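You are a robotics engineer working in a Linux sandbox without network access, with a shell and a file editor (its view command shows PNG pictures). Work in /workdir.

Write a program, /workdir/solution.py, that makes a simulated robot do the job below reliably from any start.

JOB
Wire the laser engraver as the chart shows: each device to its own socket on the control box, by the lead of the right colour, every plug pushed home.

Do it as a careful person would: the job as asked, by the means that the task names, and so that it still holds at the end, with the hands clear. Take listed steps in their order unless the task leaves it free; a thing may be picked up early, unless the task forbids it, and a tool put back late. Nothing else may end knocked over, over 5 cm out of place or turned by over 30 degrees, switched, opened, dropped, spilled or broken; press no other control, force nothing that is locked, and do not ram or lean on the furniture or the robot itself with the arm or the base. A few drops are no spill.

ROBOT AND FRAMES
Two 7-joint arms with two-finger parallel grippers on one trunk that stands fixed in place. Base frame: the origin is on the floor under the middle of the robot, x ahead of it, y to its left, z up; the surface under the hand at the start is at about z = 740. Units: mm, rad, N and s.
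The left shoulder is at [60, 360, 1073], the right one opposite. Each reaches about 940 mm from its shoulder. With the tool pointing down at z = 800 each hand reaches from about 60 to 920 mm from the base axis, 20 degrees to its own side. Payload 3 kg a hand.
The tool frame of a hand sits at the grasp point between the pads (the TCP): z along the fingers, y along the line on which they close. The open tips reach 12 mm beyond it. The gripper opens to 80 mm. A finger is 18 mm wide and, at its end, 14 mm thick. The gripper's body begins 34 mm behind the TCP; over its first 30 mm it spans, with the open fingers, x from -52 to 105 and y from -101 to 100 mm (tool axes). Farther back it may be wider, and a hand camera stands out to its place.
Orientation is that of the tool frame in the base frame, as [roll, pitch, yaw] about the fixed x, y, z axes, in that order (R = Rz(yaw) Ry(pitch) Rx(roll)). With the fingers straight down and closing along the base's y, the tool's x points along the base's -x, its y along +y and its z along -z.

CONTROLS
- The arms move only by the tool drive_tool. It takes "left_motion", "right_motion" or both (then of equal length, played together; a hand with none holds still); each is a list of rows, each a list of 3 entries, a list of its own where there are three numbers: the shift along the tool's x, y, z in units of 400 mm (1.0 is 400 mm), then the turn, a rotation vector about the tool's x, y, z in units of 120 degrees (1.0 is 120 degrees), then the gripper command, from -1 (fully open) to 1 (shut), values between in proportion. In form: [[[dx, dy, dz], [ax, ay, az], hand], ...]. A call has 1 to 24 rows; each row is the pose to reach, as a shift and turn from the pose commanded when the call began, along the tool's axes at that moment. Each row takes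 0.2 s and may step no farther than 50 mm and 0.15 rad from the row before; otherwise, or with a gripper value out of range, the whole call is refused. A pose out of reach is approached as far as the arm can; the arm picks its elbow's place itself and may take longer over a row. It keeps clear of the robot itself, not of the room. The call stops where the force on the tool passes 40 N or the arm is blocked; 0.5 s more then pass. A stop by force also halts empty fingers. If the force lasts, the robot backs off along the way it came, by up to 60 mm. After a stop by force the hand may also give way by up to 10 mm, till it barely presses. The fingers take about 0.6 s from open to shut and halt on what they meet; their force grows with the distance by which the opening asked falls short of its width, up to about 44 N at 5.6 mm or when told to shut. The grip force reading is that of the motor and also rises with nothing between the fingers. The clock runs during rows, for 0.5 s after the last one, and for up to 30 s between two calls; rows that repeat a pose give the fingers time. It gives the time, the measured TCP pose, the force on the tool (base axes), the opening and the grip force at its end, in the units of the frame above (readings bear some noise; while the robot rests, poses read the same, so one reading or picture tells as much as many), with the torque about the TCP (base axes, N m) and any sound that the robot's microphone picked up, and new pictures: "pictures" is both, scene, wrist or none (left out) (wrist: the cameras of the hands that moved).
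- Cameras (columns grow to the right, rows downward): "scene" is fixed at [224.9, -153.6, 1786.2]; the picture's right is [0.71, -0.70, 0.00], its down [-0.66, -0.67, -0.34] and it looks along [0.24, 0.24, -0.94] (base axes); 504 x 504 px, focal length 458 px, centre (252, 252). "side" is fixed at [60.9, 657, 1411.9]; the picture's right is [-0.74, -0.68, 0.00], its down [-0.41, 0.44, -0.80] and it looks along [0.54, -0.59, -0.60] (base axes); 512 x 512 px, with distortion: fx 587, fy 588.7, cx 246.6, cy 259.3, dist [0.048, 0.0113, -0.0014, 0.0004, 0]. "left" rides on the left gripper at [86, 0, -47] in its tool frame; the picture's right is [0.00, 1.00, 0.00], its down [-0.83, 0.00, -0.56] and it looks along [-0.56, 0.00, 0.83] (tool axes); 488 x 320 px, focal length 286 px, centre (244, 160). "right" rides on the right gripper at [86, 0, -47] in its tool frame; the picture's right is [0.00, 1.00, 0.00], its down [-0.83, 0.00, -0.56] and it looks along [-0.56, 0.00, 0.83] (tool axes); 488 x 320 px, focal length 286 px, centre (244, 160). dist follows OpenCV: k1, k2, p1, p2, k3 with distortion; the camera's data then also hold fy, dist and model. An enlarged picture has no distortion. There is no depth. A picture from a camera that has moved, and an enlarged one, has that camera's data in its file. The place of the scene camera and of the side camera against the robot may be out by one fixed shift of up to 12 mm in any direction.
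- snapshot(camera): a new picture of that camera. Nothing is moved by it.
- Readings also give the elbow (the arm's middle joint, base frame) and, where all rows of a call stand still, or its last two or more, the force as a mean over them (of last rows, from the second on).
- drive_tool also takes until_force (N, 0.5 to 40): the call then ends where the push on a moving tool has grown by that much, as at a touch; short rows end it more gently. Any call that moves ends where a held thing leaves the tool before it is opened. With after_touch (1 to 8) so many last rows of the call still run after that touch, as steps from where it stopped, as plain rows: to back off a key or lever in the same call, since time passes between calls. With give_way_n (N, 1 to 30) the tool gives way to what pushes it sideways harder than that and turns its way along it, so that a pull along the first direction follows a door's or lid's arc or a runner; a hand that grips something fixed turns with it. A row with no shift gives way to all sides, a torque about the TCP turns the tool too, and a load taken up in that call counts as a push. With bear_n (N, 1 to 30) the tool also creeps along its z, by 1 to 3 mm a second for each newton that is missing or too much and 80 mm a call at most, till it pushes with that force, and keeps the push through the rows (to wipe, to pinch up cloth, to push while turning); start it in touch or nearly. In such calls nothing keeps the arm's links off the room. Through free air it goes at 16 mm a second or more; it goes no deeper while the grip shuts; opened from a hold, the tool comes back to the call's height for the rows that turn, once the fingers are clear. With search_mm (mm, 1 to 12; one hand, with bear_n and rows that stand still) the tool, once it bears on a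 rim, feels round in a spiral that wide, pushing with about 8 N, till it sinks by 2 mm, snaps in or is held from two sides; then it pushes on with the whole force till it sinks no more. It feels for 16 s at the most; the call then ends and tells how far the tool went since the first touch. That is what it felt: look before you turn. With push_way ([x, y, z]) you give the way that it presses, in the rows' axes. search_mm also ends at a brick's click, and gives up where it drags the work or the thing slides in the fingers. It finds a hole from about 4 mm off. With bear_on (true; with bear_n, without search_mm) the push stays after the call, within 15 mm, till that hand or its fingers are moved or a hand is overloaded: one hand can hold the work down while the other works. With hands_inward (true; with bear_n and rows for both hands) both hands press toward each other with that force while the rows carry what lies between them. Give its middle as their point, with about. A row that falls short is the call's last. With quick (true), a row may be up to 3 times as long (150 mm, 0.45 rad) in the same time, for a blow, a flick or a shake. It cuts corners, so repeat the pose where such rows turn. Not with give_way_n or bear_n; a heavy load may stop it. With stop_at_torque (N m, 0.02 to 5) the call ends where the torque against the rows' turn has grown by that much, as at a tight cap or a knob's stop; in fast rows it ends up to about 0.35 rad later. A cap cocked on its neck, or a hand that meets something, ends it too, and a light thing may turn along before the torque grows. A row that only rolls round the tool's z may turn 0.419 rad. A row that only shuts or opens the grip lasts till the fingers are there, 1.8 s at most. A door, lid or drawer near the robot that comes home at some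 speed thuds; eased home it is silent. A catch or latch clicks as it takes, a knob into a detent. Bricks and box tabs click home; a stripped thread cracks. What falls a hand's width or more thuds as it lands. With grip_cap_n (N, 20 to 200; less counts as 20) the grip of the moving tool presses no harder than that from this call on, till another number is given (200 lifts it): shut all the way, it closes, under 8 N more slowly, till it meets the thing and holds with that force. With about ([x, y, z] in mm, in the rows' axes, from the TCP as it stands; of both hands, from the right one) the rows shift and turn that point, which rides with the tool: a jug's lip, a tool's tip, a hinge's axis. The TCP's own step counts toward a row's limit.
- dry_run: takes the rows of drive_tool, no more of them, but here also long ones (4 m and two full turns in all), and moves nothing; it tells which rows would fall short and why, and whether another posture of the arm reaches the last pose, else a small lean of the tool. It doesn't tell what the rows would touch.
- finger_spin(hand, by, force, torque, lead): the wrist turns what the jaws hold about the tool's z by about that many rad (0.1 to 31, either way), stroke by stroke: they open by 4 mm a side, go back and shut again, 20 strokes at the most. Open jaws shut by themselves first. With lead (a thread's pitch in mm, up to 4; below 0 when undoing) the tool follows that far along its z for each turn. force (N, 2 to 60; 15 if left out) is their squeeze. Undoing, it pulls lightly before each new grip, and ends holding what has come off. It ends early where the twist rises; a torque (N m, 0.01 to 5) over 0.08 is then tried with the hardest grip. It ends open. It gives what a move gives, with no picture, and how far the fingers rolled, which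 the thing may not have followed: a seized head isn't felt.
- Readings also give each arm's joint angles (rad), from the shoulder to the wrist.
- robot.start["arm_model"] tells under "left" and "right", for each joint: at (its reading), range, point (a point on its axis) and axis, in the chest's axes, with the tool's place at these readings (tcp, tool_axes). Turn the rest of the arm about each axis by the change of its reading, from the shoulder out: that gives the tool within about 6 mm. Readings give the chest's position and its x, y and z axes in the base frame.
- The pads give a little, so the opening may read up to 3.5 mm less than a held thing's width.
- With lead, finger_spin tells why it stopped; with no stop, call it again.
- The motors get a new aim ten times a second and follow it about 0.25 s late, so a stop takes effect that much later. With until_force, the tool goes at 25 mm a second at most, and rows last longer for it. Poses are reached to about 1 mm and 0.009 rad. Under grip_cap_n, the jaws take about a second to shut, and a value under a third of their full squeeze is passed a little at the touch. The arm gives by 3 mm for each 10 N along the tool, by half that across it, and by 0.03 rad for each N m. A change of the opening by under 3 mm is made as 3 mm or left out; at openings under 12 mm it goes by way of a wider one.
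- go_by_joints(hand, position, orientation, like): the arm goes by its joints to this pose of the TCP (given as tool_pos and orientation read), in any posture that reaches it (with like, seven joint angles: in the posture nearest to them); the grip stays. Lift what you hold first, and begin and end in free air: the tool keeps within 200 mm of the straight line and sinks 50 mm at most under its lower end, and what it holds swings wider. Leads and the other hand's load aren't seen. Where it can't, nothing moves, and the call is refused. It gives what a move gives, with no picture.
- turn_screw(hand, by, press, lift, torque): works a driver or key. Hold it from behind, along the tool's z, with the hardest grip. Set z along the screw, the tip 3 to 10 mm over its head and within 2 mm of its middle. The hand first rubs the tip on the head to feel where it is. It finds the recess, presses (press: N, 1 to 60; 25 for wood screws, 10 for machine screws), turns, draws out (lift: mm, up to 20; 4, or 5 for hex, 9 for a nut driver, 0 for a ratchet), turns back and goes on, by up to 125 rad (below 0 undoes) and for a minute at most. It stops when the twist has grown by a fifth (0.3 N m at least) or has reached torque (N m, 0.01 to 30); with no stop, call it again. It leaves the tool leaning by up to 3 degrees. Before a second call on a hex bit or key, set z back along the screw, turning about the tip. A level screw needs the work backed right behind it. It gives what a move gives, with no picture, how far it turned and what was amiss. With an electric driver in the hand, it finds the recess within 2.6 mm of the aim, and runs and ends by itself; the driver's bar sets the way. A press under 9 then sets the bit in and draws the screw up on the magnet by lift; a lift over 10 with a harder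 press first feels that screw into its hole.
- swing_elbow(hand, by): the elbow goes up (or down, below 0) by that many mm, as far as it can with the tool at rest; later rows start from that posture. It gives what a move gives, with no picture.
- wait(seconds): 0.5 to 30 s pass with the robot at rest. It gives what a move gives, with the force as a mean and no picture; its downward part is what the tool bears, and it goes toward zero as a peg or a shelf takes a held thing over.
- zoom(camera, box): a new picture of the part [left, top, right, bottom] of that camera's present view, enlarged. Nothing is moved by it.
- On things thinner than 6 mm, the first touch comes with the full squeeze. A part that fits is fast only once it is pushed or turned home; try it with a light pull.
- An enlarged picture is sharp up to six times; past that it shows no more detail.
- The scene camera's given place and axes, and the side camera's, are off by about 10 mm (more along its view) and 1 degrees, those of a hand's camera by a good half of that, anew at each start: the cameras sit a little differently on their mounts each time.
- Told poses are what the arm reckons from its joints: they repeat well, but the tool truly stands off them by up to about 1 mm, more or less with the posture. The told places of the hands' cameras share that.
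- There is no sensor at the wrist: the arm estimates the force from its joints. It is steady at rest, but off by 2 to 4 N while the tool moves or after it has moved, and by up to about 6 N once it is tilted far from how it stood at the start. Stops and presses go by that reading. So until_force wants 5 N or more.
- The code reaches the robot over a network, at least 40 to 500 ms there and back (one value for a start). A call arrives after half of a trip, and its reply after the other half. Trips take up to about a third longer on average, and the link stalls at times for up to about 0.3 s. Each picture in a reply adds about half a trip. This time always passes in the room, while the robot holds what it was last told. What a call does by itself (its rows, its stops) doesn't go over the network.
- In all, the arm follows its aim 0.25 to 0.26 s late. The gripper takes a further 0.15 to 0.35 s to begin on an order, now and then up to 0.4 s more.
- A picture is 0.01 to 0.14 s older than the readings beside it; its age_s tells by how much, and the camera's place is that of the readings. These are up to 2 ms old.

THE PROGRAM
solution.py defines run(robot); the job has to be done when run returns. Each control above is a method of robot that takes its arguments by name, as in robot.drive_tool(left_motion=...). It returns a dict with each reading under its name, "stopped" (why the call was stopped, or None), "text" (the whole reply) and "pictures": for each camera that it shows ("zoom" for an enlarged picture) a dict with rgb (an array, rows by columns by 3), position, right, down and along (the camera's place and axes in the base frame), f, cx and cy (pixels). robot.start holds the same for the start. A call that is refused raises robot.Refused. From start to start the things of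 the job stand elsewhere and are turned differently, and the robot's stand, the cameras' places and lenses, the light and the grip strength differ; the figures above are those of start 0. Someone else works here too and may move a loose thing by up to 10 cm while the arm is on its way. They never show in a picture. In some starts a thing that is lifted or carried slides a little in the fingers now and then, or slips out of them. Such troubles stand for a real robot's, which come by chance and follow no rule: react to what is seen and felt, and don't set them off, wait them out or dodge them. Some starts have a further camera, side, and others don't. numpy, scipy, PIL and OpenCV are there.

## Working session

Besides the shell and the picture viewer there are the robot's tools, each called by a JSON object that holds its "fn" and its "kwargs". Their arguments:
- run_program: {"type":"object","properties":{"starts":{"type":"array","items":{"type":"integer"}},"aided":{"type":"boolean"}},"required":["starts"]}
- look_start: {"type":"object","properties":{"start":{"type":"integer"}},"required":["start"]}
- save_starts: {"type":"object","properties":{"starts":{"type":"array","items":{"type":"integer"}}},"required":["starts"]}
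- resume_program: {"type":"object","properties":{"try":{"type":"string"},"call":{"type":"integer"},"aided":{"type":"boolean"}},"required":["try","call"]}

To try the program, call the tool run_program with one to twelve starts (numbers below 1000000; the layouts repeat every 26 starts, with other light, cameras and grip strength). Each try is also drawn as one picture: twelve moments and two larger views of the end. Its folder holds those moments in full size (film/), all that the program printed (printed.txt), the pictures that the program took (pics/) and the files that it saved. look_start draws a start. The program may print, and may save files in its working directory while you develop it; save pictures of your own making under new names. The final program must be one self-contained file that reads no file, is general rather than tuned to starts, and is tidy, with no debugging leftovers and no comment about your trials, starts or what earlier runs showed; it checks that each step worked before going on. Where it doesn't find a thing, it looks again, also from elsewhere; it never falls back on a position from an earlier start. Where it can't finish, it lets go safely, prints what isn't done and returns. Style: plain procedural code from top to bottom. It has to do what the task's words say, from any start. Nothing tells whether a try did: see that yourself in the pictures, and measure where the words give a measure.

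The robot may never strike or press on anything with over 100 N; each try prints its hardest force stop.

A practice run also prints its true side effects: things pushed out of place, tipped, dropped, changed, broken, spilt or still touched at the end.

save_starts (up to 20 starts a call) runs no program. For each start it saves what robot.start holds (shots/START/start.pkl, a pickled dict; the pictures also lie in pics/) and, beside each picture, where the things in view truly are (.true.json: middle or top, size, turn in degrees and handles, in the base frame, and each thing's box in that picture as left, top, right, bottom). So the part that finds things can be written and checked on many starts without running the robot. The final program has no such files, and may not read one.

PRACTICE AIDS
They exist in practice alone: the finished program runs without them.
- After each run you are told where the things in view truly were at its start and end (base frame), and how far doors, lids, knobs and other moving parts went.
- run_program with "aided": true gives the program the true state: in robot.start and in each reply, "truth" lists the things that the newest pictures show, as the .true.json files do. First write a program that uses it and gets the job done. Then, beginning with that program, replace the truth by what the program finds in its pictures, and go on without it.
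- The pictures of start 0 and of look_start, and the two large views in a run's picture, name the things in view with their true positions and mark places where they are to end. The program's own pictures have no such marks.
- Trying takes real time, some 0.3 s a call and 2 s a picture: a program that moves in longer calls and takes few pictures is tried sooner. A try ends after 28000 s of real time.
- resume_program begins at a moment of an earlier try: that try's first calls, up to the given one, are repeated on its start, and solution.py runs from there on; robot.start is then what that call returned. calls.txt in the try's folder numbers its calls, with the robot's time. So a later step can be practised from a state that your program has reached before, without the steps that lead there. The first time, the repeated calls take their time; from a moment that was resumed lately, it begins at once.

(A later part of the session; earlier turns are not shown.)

View /workdir/v/a.png

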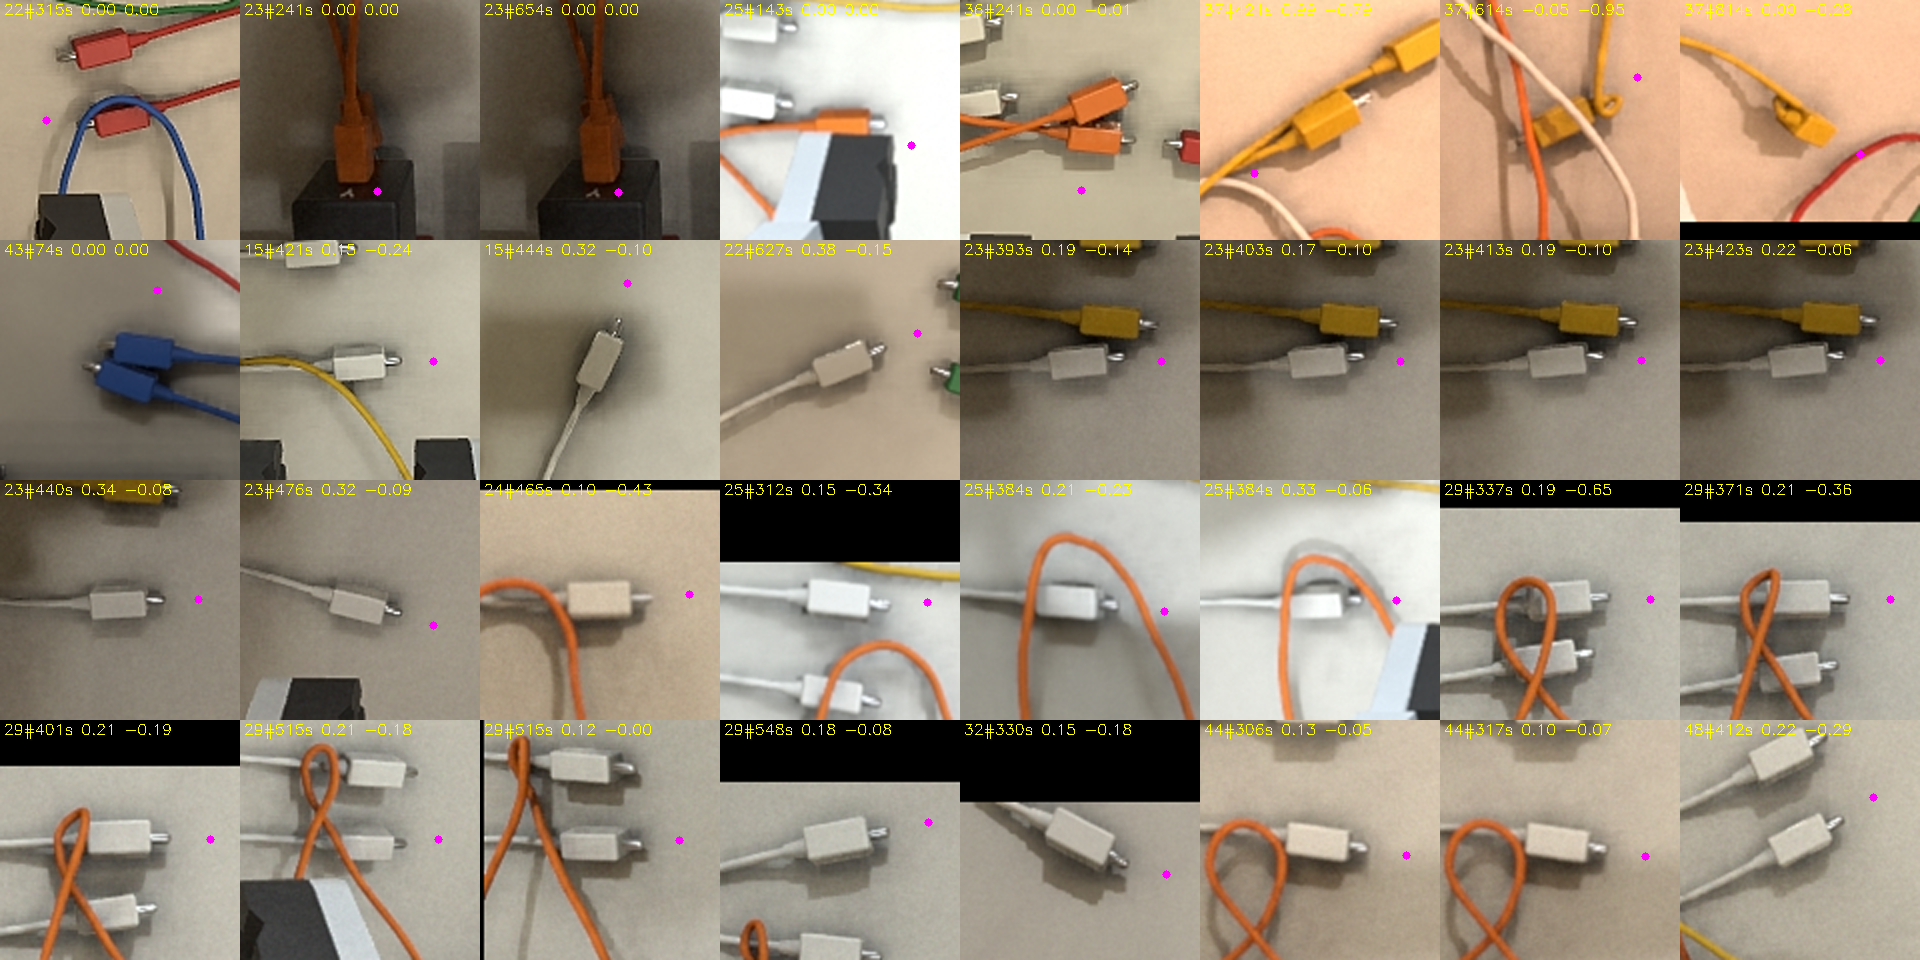

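```bash
cd /workdir && cat src/a_head.py src/b_motion.py src/c_camera.py
```

```text
"""Wire the laser engraver: six leads, twelve plugs, each pushed home in its socket.

The hand cameras find the sockets (and are calibrated on them), then the plugs.
Each plug is gripped from above by its sides, felt into its socket and checked.
Lengths are in mm, angles in degrees, forces in N, all in the base frame.
"""
from itertools import product
from types import SimpleNamespace

import cv2
import numpy as np
from scipy import ndimage
from scipy.optimize import least_squares, minimize
from scipy.spatial.transform import Rotation

# The chart: the colour of the lead for each label.
CHART = {"AIR": "blue", "FAN": "green", "POWER": "red",
         "X": "yellow", "LASER": "white", "Y": "orange"}
# The control box's sockets from left to right, and the devices from the box outward.
BOX_LABELS = ("AIR", "FAN", "POWER", "X", "LASER", "Y")
DEVICE_LABELS = {"left": ("AIR", "FAN", "POWER"), "right": ("Y", "LASER", "X")}
SIDE = {"left": 1, "right": -1}
# Hue, its tolerance and the least saturation.
HUES = {"red": (-2, 15, 0.35), "orange": (23, 11, 0.45), "yellow": (47, 13, 0.45),
        "green": (140, 45, 0.2), "blue": (222, 30, 0.3)}

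TABLE_Z = 740.0
SOCKET_PITCH = 40.0
RING_RADIUS = 3.6
PLUG_HALF = np.array([14.0, 7.0, 7.0])      # the plug's body; its pin points along +x
PIN_LENGTH = 10.0
LYING_Z = TABLE_Z + PLUG_HALF[2]
GRIP_BEHIND = 10.0                           # the TCP against the middle of the gripped plug
GRIP_ABOVE = 11.0
PINCH_ABOVE = 15.5                           # the fingertips then just clear the pin and the cord
LIGHT_PRESS, FIRM_PRESS = 15, 22             # to level a gripped plug on the table
SHOULDER = np.array([60.0, 360.0, 0.0])     # the left one, from the chest
CAMERA_IN_TOOL = np.array([86.0, 0.0, -47.0])
FINGERS_DOWN = np.diag([-1.0, 1.0, -1.0])


# ---------------------------------------------------------------- moving

def turned(yaw, tilt=0.0, roll=0.0):
    """Axes with x heading along yaw and raised by tilt."""
    return Rotation.from_euler("ZYX", [yaw, -tilt, roll], degrees=True).as_matrix()


def tool_axes(angles):
    """The tool's axes: fingers down, the camera behind them and looking along yaw."""
    return turned(*angles) @ FINGERS_DOWN


def heading(yaw):
    return turned(yaw)[:, 0]


def tool_pose(s, hand):
    """The measured TCP and its yaw (not wrapped), tilt and roll."""
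    axes = Rotation.from_euler("xyz", s.now[hand + "_orientation"]).as_matrix()
    yaw, pitch, roll = Rotation.from_matrix(axes @ FINGERS_DOWN).as_euler("ZYX", degrees=True)
    yaw = s.yaw[hand] + (yaw - s.yaw[hand] + 180) % 360 - 180
    return np.array(s.now[hand + "_tool_pos"], float), np.array([yaw, -pitch, roll])


def drive(s, hand, rows, **options):
    s.now = s.robot.drive_tool(**{hand + "_motion": rows}, **options)
    s.heard += s.now.get("heard") or ""
    trace(s, hand)  #DBG


def move(s, hand, position, angles=None, step=40.0, **options):
    """Drive the TCP along a straight line. Tells whether it got there."""
    position = np.asarray(position, float)
    goal = tool_pose(s, hand)[1] if angles is None else np.array([*angles, 0.0][:3], float)
    for _ in range(5):
        here, now = tool_pose(s, hand)
        axes = tool_axes(now)
        count = int(max(np.linalg.norm(position - here) / step, np.abs(goal - now).sum() / 8)) + 1
        parts = np.arange(1, min(count, 24) + 1) / count
        rows = []
        for part in parts:
            turn = Rotation.from_matrix(axes.T @ tool_axes(now + (goal - now) * part))
            rows.append([(axes.T @ (position - here) * part / 400).tolist(),
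                         (turn.as_rotvec(degrees=True) / 120).tolist(), s.grip[hand]])
        drive(s, hand, rows, **options)
        s.yaw[hand] = now[0] + (goal[0] - now[0]) * parts[-1] / 2
        s.yaw[hand] = tool_pose(s, hand)[1][0]
        if count <= 24 or s.now["stopped"]:
            break
    here, now = tool_pose(s, hand)
    arrived = np.linalg.norm(position - here) < 4 and np.abs(goal - now).max() < 3
    if not arrived: dbg(s, 'MISS', hand, position, goal, here - position, now - goal, s.now['stopped'], np.round(s.now[hand + '_joint angles'], 2).tolist())  #DBG
    return arrived


def hold_still(s, hand, rows=3, **options):
    drive(s, hand, [[[0, 0, 0], [0, 0, 0], s.grip[hand]]] * rows, **options)


def set_opening(s, hand, opening, wait=True):
    """Ask for this opening; without wait the fingers go there during the next move."""
    s.grip[hand] = 1 - opening / 40
    if wait:
        hold_still(s, hand, grip_cap_n=20)


def gap(s, hand):
    return s.now[hand + "_finger_gap"]


def rise(s, hand):
    """Lift the open hand clear of the cords and undo any twist that the arm has got into."""
    here, (yaw, tilt, _) = tool_pose(s, hand)
    if here[2] < 870:
        move(s, hand, here + 50 * turned(yaw, tilt)[:, 2], until_force=12)
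    top = [min(here[0], s.front - 80), here[1], max(here[2], 930)]
    for _ in range(4):
        risen = move(s, hand, top, (yaw, 0), until_force=12)
        if not s.now["stopped"]:
            break
        dbg(s, 'CAUGHT', s.now[hand + '_ft_force'])  #DBG
        here, _ = tool_pose(s, hand)    # a loop hangs on a finger's pad: slacken it and turn the finger away
        yaw = -60 if yaw > 0 else 60
        move(s, hand, [*here[:2], max(here[2] - 40, 830)], until_force=12)
        set_opening(s, hand, 50, wait=False)
        move(s, hand, tool_pose(s, hand)[0], (yaw, 0), until_force=12)
    shoulder, _, upper_arm, _, forearm, _, _ = s.now[hand + "_joint angles"]
    if not risen or max(abs(shoulder), abs(upper_arm), abs(forearm)) > 1.5:
        dbg(s, 'UNTWIST', risen, s.now[hand + '_joint angles'])  #DBG
        try:
            s.now = s.robot.go_by_joints(hand=hand, position=[s.front - 220, here[1], 1050],
                                         orientation=[np.pi, 0, np.pi],
                                         like=s.robot.start[hand + "_joint angles"])
            s.yaw[hand] = 0.0
        except s.robot.Refused as refusal:
            print(f"The {hand} arm stays as it is: {refusal}")


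def park(s, hand):
    move(s, hand, [420, 480 * SIDE[hand], 1050], (0, 0))


# ---------------------------------------------------------------- cameras

def corrected(picture, mount):
    """The picture with its camera shifted (mount[:3]) and turned (mount[3:]) on its mount."""
    u, _, v = np.linalg.svd(np.column_stack([picture[k] for k in ("right", "down", "along")]))
    axes = u @ v @ Rotation.from_rotvec(mount[3:], degrees=True).as_matrix()
    return dict(picture, position=np.asarray(picture["position"]) + u @ v @ mount[:3],
                right=axes[:, 0], down=axes[:, 1], along=axes[:, 2])


def snapshot(s, hand):
    return s.robot.snapshot(camera=hand)["pictures"][hand]


def project(view, points):
    """Picture coordinates (column, row) of points."""
    d = np.asarray(points, float) - view["position"]
    scale = view["f"] / np.maximum(d @ view["along"], 1.0)
    return np.stack([view["cx"] + scale * (d @ view["right"]),
                     view["cy"] + scale * (d @ view["down"])], -1)


def on_level(view, pixels, z):
    """The points at height z that these pixels show."""
    rays = (view["along"] + (pixels[..., :1] - view["cx"]) / view["f"] * view["right"]
            + (pixels[..., 1:] - view["cy"]) / view["f"] * view["down"])
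    return view["position"] + rays * (z - view["position"][2]) / rays[..., 2:]


def sample(view, image, points, outside=0.0):
    """The values of a one-channel image where it shows these points."""
    pixels = project(view, points) - 0.5
    return ndimage.map_coordinates(image, [pixels[..., 1], pixels[..., 0]], order=1, cval=outside)


def place_camera(s, hand, place, angles):
    return move(s, hand, np.asarray(place) - tool_axes(angles) @ CAMERA_IN_TOOL, angles)


def face_toward(s, hand, point, yaw=0, tilt=10, roll=0, elevation=35, distance=190):
    """Bring the camera before a point on the devices' fronts."""
    place = point - distance * turned(yaw, -elevation)[:, 0]
    return place_camera(s, hand, place, (yaw, tilt, roll))


def balanced(picture):
    """The picture's colours in proportion to those of the light table top."""
    image = picture["rgb"].astype(np.float32) + 2
    pixels = image[::3, ::3].reshape(-1, 3)
    pale = pixels[(pixels.min(1) > 0.55 * pixels.max(1)) & (pixels.max(1) < 255)]
    if len(pale) > 100:
        pixels = pale
    return image / np.median(pixels[pixels.sum(1) >= np.median(pixels.sum(1))], 0)
```

```bash
cd /workdir && cat src/d_sockets.py src/e_plugs.py
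```

```text
# ---------------------------------------------------------------- sockets

def find_pump(picture):
    """The middle of the foot of the blue pump's front, or None."""
    image = cv2.GaussianBlur(balanced(picture), (0, 0), 1)
    blue = (image[..., 2] > 1.45 * image[..., 0]).astype(np.uint8)
    for operation, size in ((cv2.MORPH_OPEN, 3), (cv2.MORPH_CLOSE, 7), (cv2.MORPH_OPEN, 21)):
        blue = cv2.morphologyEx(blue, operation, np.ones((size, size)))
    count, labels, stats, _ = cv2.connectedComponentsWithStats(blue)
    if count < 2:
        return None
    pixels = np.argwhere(labels == 1 + stats[1:, cv2.CC_STAT_AREA].argmax())[:, ::-1] + 0.5
    points = on_level(picture, pixels, TABLE_Z)
    front = points[:, 0].min()
    across = points[points[:, 0] < front + 15, 1]
    return np.array([front, (across.min() + across.max()) / 2, TABLE_Z])


def find_rings(view, front, least):
    """The centres of the sockets' rims, taken to lie in the upright plane x = front."""
    per_mm = 3
    middle = view["position"][1] + (front - view["position"][0]) * view["along"][1] / view["along"][0]
    y, z = np.meshgrid(middle + np.arange(-220, 220, 1 / per_mm),
                       TABLE_Z + np.arange(10, 125, 1 / per_mm))
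    points = np.stack([np.full_like(y, front), y, z], -1)
    colours = view["rgb"].astype(np.float32)
    flat = sample(view, (colours.min(-1) + colours.mean(-1)) / 2, points, outside=-1)
    radius = np.hypot(*np.mgrid[-20:21, -20:21]) / per_mm
    rim = np.exp(-2 * (radius - RING_RADIUS) ** 2)
    hole = 1 / (1 + np.exp(4 * (radius - RING_RADIUS + 0.2)))
    score = np.maximum(*[cv2.matchTemplate(flat, (rim - dark * hole).astype(np.float32),
                                           cv2.TM_CCOEFF_NORMED) for dark in (0, 0.6)])
    score[ndimage.minimum_filter(flat, 31)[20:-20, 20:-20] < 0] = 0
    peaks = (score == ndimage.maximum_filter(score, 21)) & (score > least)
    rings = []
    for i, j in np.argwhere(peaks[1:-1, 1:-1]) + 1:
        shift = [(a - c) / (2 * (a - 2 * b + c) - 1e-9)
                 for a, b, c in (score[i, j - 1:j + 2], score[i - 1:i + 2, j])]
        rings.append(points[i + 20, j + 20] + np.array([0, *shift]) / per_mm)
    return np.array(sorted(rings, key=lambda ring: -ring[1])).reshape(-1, 3)


def find_box(view, front):
    """The control box's six evenly spaced sockets from left to right, or None."""
    for offset in (0, -15, 15, -30, 30):
        rings = find_rings(view, front + offset, 0.5)
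        for first in rings:
            row = rings[(abs(rings[:, 2] - first[2]) < 8) & (rings[:, 1] <= first[1])][:6]
            steps = np.linalg.norm(np.diff(row, axis=0), axis=1)
            if len(row) == 6 and np.ptp(steps) < 4 and abs(steps.mean() - SOCKET_PITCH) < 8:
                return view["position"] + (row - view["position"]) * SOCKET_PITCH / steps.mean()
    return None


def adjust(pictures, sightings, mount, sockets):
    """Fit the camera's mount and the sockets' places to all sightings of their rims."""
    def misfit(values):
        views = [corrected(picture, values[:6]) for picture in pictures]
        places = values[6:].reshape(-1, 3)
        seen = [project(views[k], places[n]) - pixel for k, n, pixel in sightings]
        steps = np.diff(places[:6], axis=0)
        return np.concatenate([*seen, np.linalg.norm(steps, axis=1) - SOCKET_PITCH, steps[:, 2] / 2,
                               values[:3] / 20, values[3:6] / 2, (places[:, 0] - places[:6, 0].mean()) / 3])

    values = least_squares(misfit, np.r_[mount, sockets.ravel()], loss="soft_l1", ftol=1e-4).x
    return values[:6], values[6:].reshape(-1, 3)


def map_sockets(s, hand, guess):
    """Calibrate this hand's camera on the control box and find the sockets on its side."""
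    side = SIDE[hand]
    for shift, distance in ((0, 230), (0, 200), (60, 250), (-60, 250), (140, 250), (-140, 250)):
        face_toward(s, hand, guess + [0, shift, 0], tilt=15, distance=distance)
        pictures = [snapshot(s, hand)]
        sockets = find_box(pictures[0], guess[0])
        if sockets is not None:
            break
    else:
        return False
    mount = np.zeros(6)
    sightings = [(0, n, project(pictures[0], place)) for n, place in enumerate(sockets)]

    def look(point, **how):
        nonlocal mount, sockets
        face_toward(s, hand, point, **how)
        pictures.append(snapshot(s, hand))
        view = corrected(pictures[-1], mount)
        for ring in find_rings(view, sockets[:6, 0].mean(), 0.61):
            apart = np.linalg.norm(sockets - ring, axis=1)
            if apart.min() > 35 and side * (ring[1] - sockets[:6, 1].mean()) > 3 * SOCKET_PITCH:
                sockets = np.vstack([sockets, ring])
                apart = np.append(apart, 0)
            if apart.min() < 12:
                sightings.append((len(pictures) - 1, apart.argmin(), project(view, ring)))
        mount, sockets = adjust(pictures, sightings, mount, sockets)

    for yaw, tilt, roll, elevation in ((0, -5, 0, 48), (20, 10, 20, 38), (40, 10, 0, 38),
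                                       (-15, 22, -20, 30), (-40, 10, 0, 38)):
        look(sockets[:6].mean(0), yaw=yaw, tilt=tilt, roll=roll, elevation=elevation)
    middle = sockets[:6].mean(0)
    for distance, elevation in ((210, 38), (190, 44), (240, 34)):
        for n, out in enumerate(range(170, 480, 60)):
            look(middle + [0, side * out, 20], yaw=12 * (-1) ** n,
                 distance=distance, elevation=elevation)
        times = np.bincount([n for _, n, _ in sightings])[6:]
        devices = [sockets[6 + n] for n in np.argsort(-times)[:3] if times[n] >= 2]
        devices.sort(key=lambda place: side * place[1])
        if len(devices) == len(DEVICE_LABELS[hand]):
            break
    else:
        return False
    s.mount[hand] = mount
    s.box = sockets[:6].mean(0)
    s.front = s.box[0]
    for label, place in zip(DEVICE_LABELS[hand], devices):
        for name, at in ((label + " on the control box", sockets[BOX_LABELS.index(label)]),
                         (label + " on the device", place)):
            far = np.linalg.norm((at - s.now["chest position"] - SHOULDER * [1, side, 1])[:2]) > 730
            tilt = 16 if far or name == "FAN on the device" else 8     # the fan stands tall
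            s.sockets.append(SimpleNamespace(name=name, place=at, hand=hand, tilt=tilt,
                                             colour=CHART[label], filled=False, misses=0))
    dbg(s, 'mount', hand, mount, times, sockets)  #DBG
    return True


def map_installation(s):
    for hand in SIDE:
        set_opening(s, hand, 0, wait=False)
        park(s, hand)
    for x, y, z in ((520, 240, 1050), (440, 340, 1080), (560, 80, 1080), (600, 420, 1080)):
        move(s, "left", [x, y, z], (0, 0))
        pump = find_pump(snapshot(s, "left"))
        if pump is not None and map_sockets(s, "left", pump + [0, -4.5 * SOCKET_PITCH, 40]):
            break
    else:
        return False
    rise(s, "left")
    park(s, "left")
    if not map_sockets(s, "right", s.box):
        return False
    rise(s, "right")
    park(s, "right")
    return True


# ---------------------------------------------------------------- finding plugs

def look_down(s, hand):
    """A calibrated picture, with its brightness and how surely each pixel has each lead's colour."""
    view = corrected(snapshot(s, hand), s.mount[hand])
    image = cv2.GaussianBlur(balanced(view), (0, 0), 0.6)
    hue, saturation, value = cv2.split(cv2.cvtColor(image, cv2.COLOR_RGB2HSV))
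    for colour, (middle, tolerance, least) in HUES.items():
        view[colour] = (np.clip(0.5 + (tolerance - abs((hue - middle + 180) % 360 - 180)) / 6, 0, 1)
                        * np.clip(0.5 + (saturation - least) / 0.2, 0, 1) * (value > 0.1))
    view["white"] = ((saturation < 0.33) & (value > 0.3)
                     & (view["green"] < 0.5) & (view["blue"] < 0.5)).astype(np.float32)
    view["brightness"] = np.log(image.mean(-1))
    return view


def level_grid(middle, reach, per_mm):
    """Points in a level square round the middle; columns go along x, rows along y."""
    x, y = np.meshgrid(*[np.arange(-reach * per_mm, reach * per_mm + 1) / per_mm] * 2)
    return middle + np.stack([x, y, 0 * x], -1)


def outlines(view, colour, grid, per_mm):
    """Maps of the lead's colour and of the edges round it, as if seen from straight above.

    A coloured plug is where its colour shows at the levels of both its top and its foot.
    A white plug stands out only by its top, which is brighter than what lies round it.
    """
    up = np.array([0, 0, PLUG_HALF[2] - 0.5])
    fill = sample(view, view[colour], grid + up)
    if colour == "white":
        relief = sample(view, view["brightness"], grid + up) / 0.12
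        weight = ndimage.minimum_filter(fill, 3 * per_mm + 2)
    else:
        fill = np.minimum(fill, sample(view, view[colour], grid - up))
        relief, weight = 3 * fill, 1.0
    edges = [ndimage.gaussian_filter(relief, 0.7 * per_mm, order) * per_mm for order in ((0, 1), (1, 0))]
    return np.dstack([fill, *(edges / (np.hypot(*edges) + 0.15) * weight)]).astype(np.float32)


def plug_score(maps, yaw, per_mm):
    """For each place on maps that were turned by yaw, how well a plug's outline fits there."""
    def mean(image, length, width, along=0.0, across=0.0):
        size = [int(side * per_mm) // 2 * 2 + 1 for side in (length, width)]
        return np.roll(cv2.blur(image, size), (-round(across * per_mm), -round(along * per_mm)), (0, 1))

    cos, sin, _ = heading(yaw).astype(np.float32)
    lengthwise = maps[..., 1] * cos + maps[..., 2] * sin
    crosswise = maps[..., 2] * cos - maps[..., 1] * sin
    sides = [-way * mean(crosswise, 24, 1, across=way * (PLUG_HALF[1] - 0.3)) for way in (1, -1)]
    ends = [-way * mean(lengthwise, 1, 12, along=way * (PLUG_HALF[0] - 0.3)) for way in (1, -1)]
    return (sum(sides) + 0.7 * sum(ends) + np.minimum(*sides) + 0.6 * np.minimum(*ends)) / 5 \
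        * mean(maps[..., 0], 22, 9)


def best_fits(maps, grid, per_mm, yaws, least):
    """The places and yaws (either way round) at which plugs fit, the best first."""
    size = maps.shape[1::-1]
    scores = []
    for yaw in yaws:
        turn = cv2.getRotationMatrix2D(((size[0] - 1) / 2, (size[1] - 1) / 2), float(yaw), 1)
        score = plug_score(cv2.warpAffine(maps, turn, size), yaw, per_mm)
        scores.append(cv2.warpAffine(score, turn, size, flags=cv2.WARP_INVERSE_MAP | cv2.INTER_LINEAR))
    best, which = np.max(scores, 0), np.argmax(scores, 0)
    peaks = np.argwhere((best > least) & (best == ndimage.maximum_filter(best, 19 * per_mm)))
    return sorted(((best[i, j], grid[i, j], yaws[which[i, j]]) for i, j in peaks), key=lambda fit: -fit[0])


def patch(view, image, centre, yaw, along, across, up=0.0):
    """An image's values on a level patch that is given in a plug's own axes."""
    x, y = np.meshgrid(along, across, indexing="ij")
    return sample(view, image, centre + np.stack([x, y, 0 * x + up], -1) @ turned(yaw).T)


def tail_strength(view, image, centre, yaw):
    """How clearly a cord leaves the plug against this heading."""
    behind = patch(view, image, centre, yaw, -np.arange(22, 38), np.arange(-11, 12), -1)
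    return np.median((behind[:, 4:-4] - np.maximum(behind[:, :-8], behind[:, 8:])).max(1))


def in_full_view(view, points):
    """Whether plugs here are clear of the picture's borders and of the fingers."""
    column, row = ((project(view, points) - [view["cx"], view["cy"]]) / view["f"]).T
    return (abs(column) < 0.76) & (-0.5 < row) & (row < np.where(abs(column) < 0.45, 0.26, 0.48))


def find_clutter(view):
    """Points of the table top at which plugs or cords lie."""
    image = cv2.GaussianBlur(view["rgb"], (0, 0), 0.8)
    odd = abs(np.log((image + 8.0) / (cv2.medianBlur(image, 21) + 8.0))).max(-1) > 0.1
    points = on_level(view, np.argwhere(odd[::2, ::2])[:, ::-1] * 2.0 + 0.5, TABLE_Z + 3)
    return points[in_full_view(view, points)]


def find_plugs(s, view, middle, reach, per_mm=1):
    """The loose plugs that the picture shows round this point of the table."""
    grid = level_grid(np.array([*middle[:2], LYING_Z]), reach, per_mm)
    seated = [socket.place - [PLUG_HALF[0], 0, 0] for socket in s.sockets if socket.filled]
    seated = on_level(view, project(view, np.reshape(seated, (-1, 3))), LYING_Z)
    plugs = []
    for colour in dict.fromkeys(socket.colour for socket in s.sockets if not socket.filled):
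        maps = outlines(view, colour, grid, per_mm)
        image = view["brightness" if colour == "white" else colour]
        for score, centre, yaw in best_fits(maps, grid, per_mm, np.arange(0, 180, 10 / per_mm), 0.2):
            tail, yaw = max((tail_strength(view, image, centre, way), way) for way in (yaw, yaw - 180))
            pin = patch(view, view["brightness"], centre, yaw, np.arange(17, 25), np.arange(-3, 4))
            top = patch(view, view[colour], centre, yaw, np.arange(-12, 13), np.arange(-4, 5), 7)
            if colour == "white" and (score < 0.42 or tail < 0.07 or np.ptp(pin) < 0.25):
                continue
            if (6 < s.front - centre[0] < 380 and abs(centre[1] - s.box[1]) < 490 and in_full_view(view, centre)
                    and all(np.linalg.norm(centre - place) > 16 for place in seated)):
                plugs.append(SimpleNamespace(colour=colour, centre=centre, yaw=yaw, score=score,
                                             covered=top.mean() < 0.88))
                plugs[-1].info = (tail, np.ptp(pin), top.mean())  #DBG
    return plugs


def find_cord(s, view, colour):
    """Points of the open table top at which this lead lies."""
    found = view[colour] > 0.8
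    if colour == "white":
        grey = cv2.cvtColor(view["rgb"], cv2.COLOR_RGB2GRAY)
        found &= (ndimage.white_tophat(view["brightness"], 9) > 0.09) & (grey > 1.05 * cv2.medianBlur(grey, 21))
    pixels = np.argwhere(ndimage.binary_opening(found, np.ones((2, 2))))[:, ::-1] + 0.5
    points = on_level(view, pixels, LYING_Z)
    before, aside, _ = (s.box - points).T
    return points[in_full_view(view, points) & (80 < before) & (before < 315) & (abs(aside) < 480)]


def tries_at(s, plug):
    """The ways in which a plug at this place has been tried."""
    return [how for other, how in s.tries if other.colour == plug.colour and apart(plug, other) < 20]


def survey(s, hand, colours):
    """Look over the table till the loose plugs of these colours are found. Gives all plugs seen."""
    loose = [socket.colour for socket in s.sockets if not socket.filled]
    seen, plugs, s.views = [], [], []
    set_opening(s, hand, 24, wait=False)
    for before, aside in ((150, 60), (280, 60), (150, 250), (270, 250), (210, -90),
                          (150, 430), (270, 430), (330, 150), (110, 130)):
        place_camera(s, hand, [s.front - before, s.box[1] + SIDE[hand] * aside, 1030], (0, -22))
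        s.robot.tag = 'survey'  #DBG
        view = look_down(s, hand)
        s.views.append(view)
        for plug in find_plugs(s, view, view["position"] + [50, 0, 0], 250):
            plug.score -= 0.05 * len(tries_at(s, plug))
            seen.append(plug)
        plugs = []
        for plug in sorted(seen, key=lambda plug: -plug.score):
            if (sum(other.colour == plug.colour for other in plugs) < loose.count(plug.colour)
                    and all(apart(plug, other) > 12 for other in plugs)):
                plugs.append(plug)
        sure = [plug.colour for plug in plugs if plug.score > 0.5]
        if len(s.views) > 1 and all(sure.count(colour) == loose.count(colour) for colour in colours):
            break
    wired = [colour for colour in CHART.values() if colour not in loose]
    s.loops = np.vstack([np.empty((0, 3))] + [find_cord(s, view, colour) for view, colour in product(s.views, wired)])
    dbg(s, 'survey', hand, len(s.views), *[show(s, p) for p in plugs if p.colour in colours])  #DBG
    return plugs


def apart(plug, other):
    return np.linalg.norm(plug.centre - other.centre)
```

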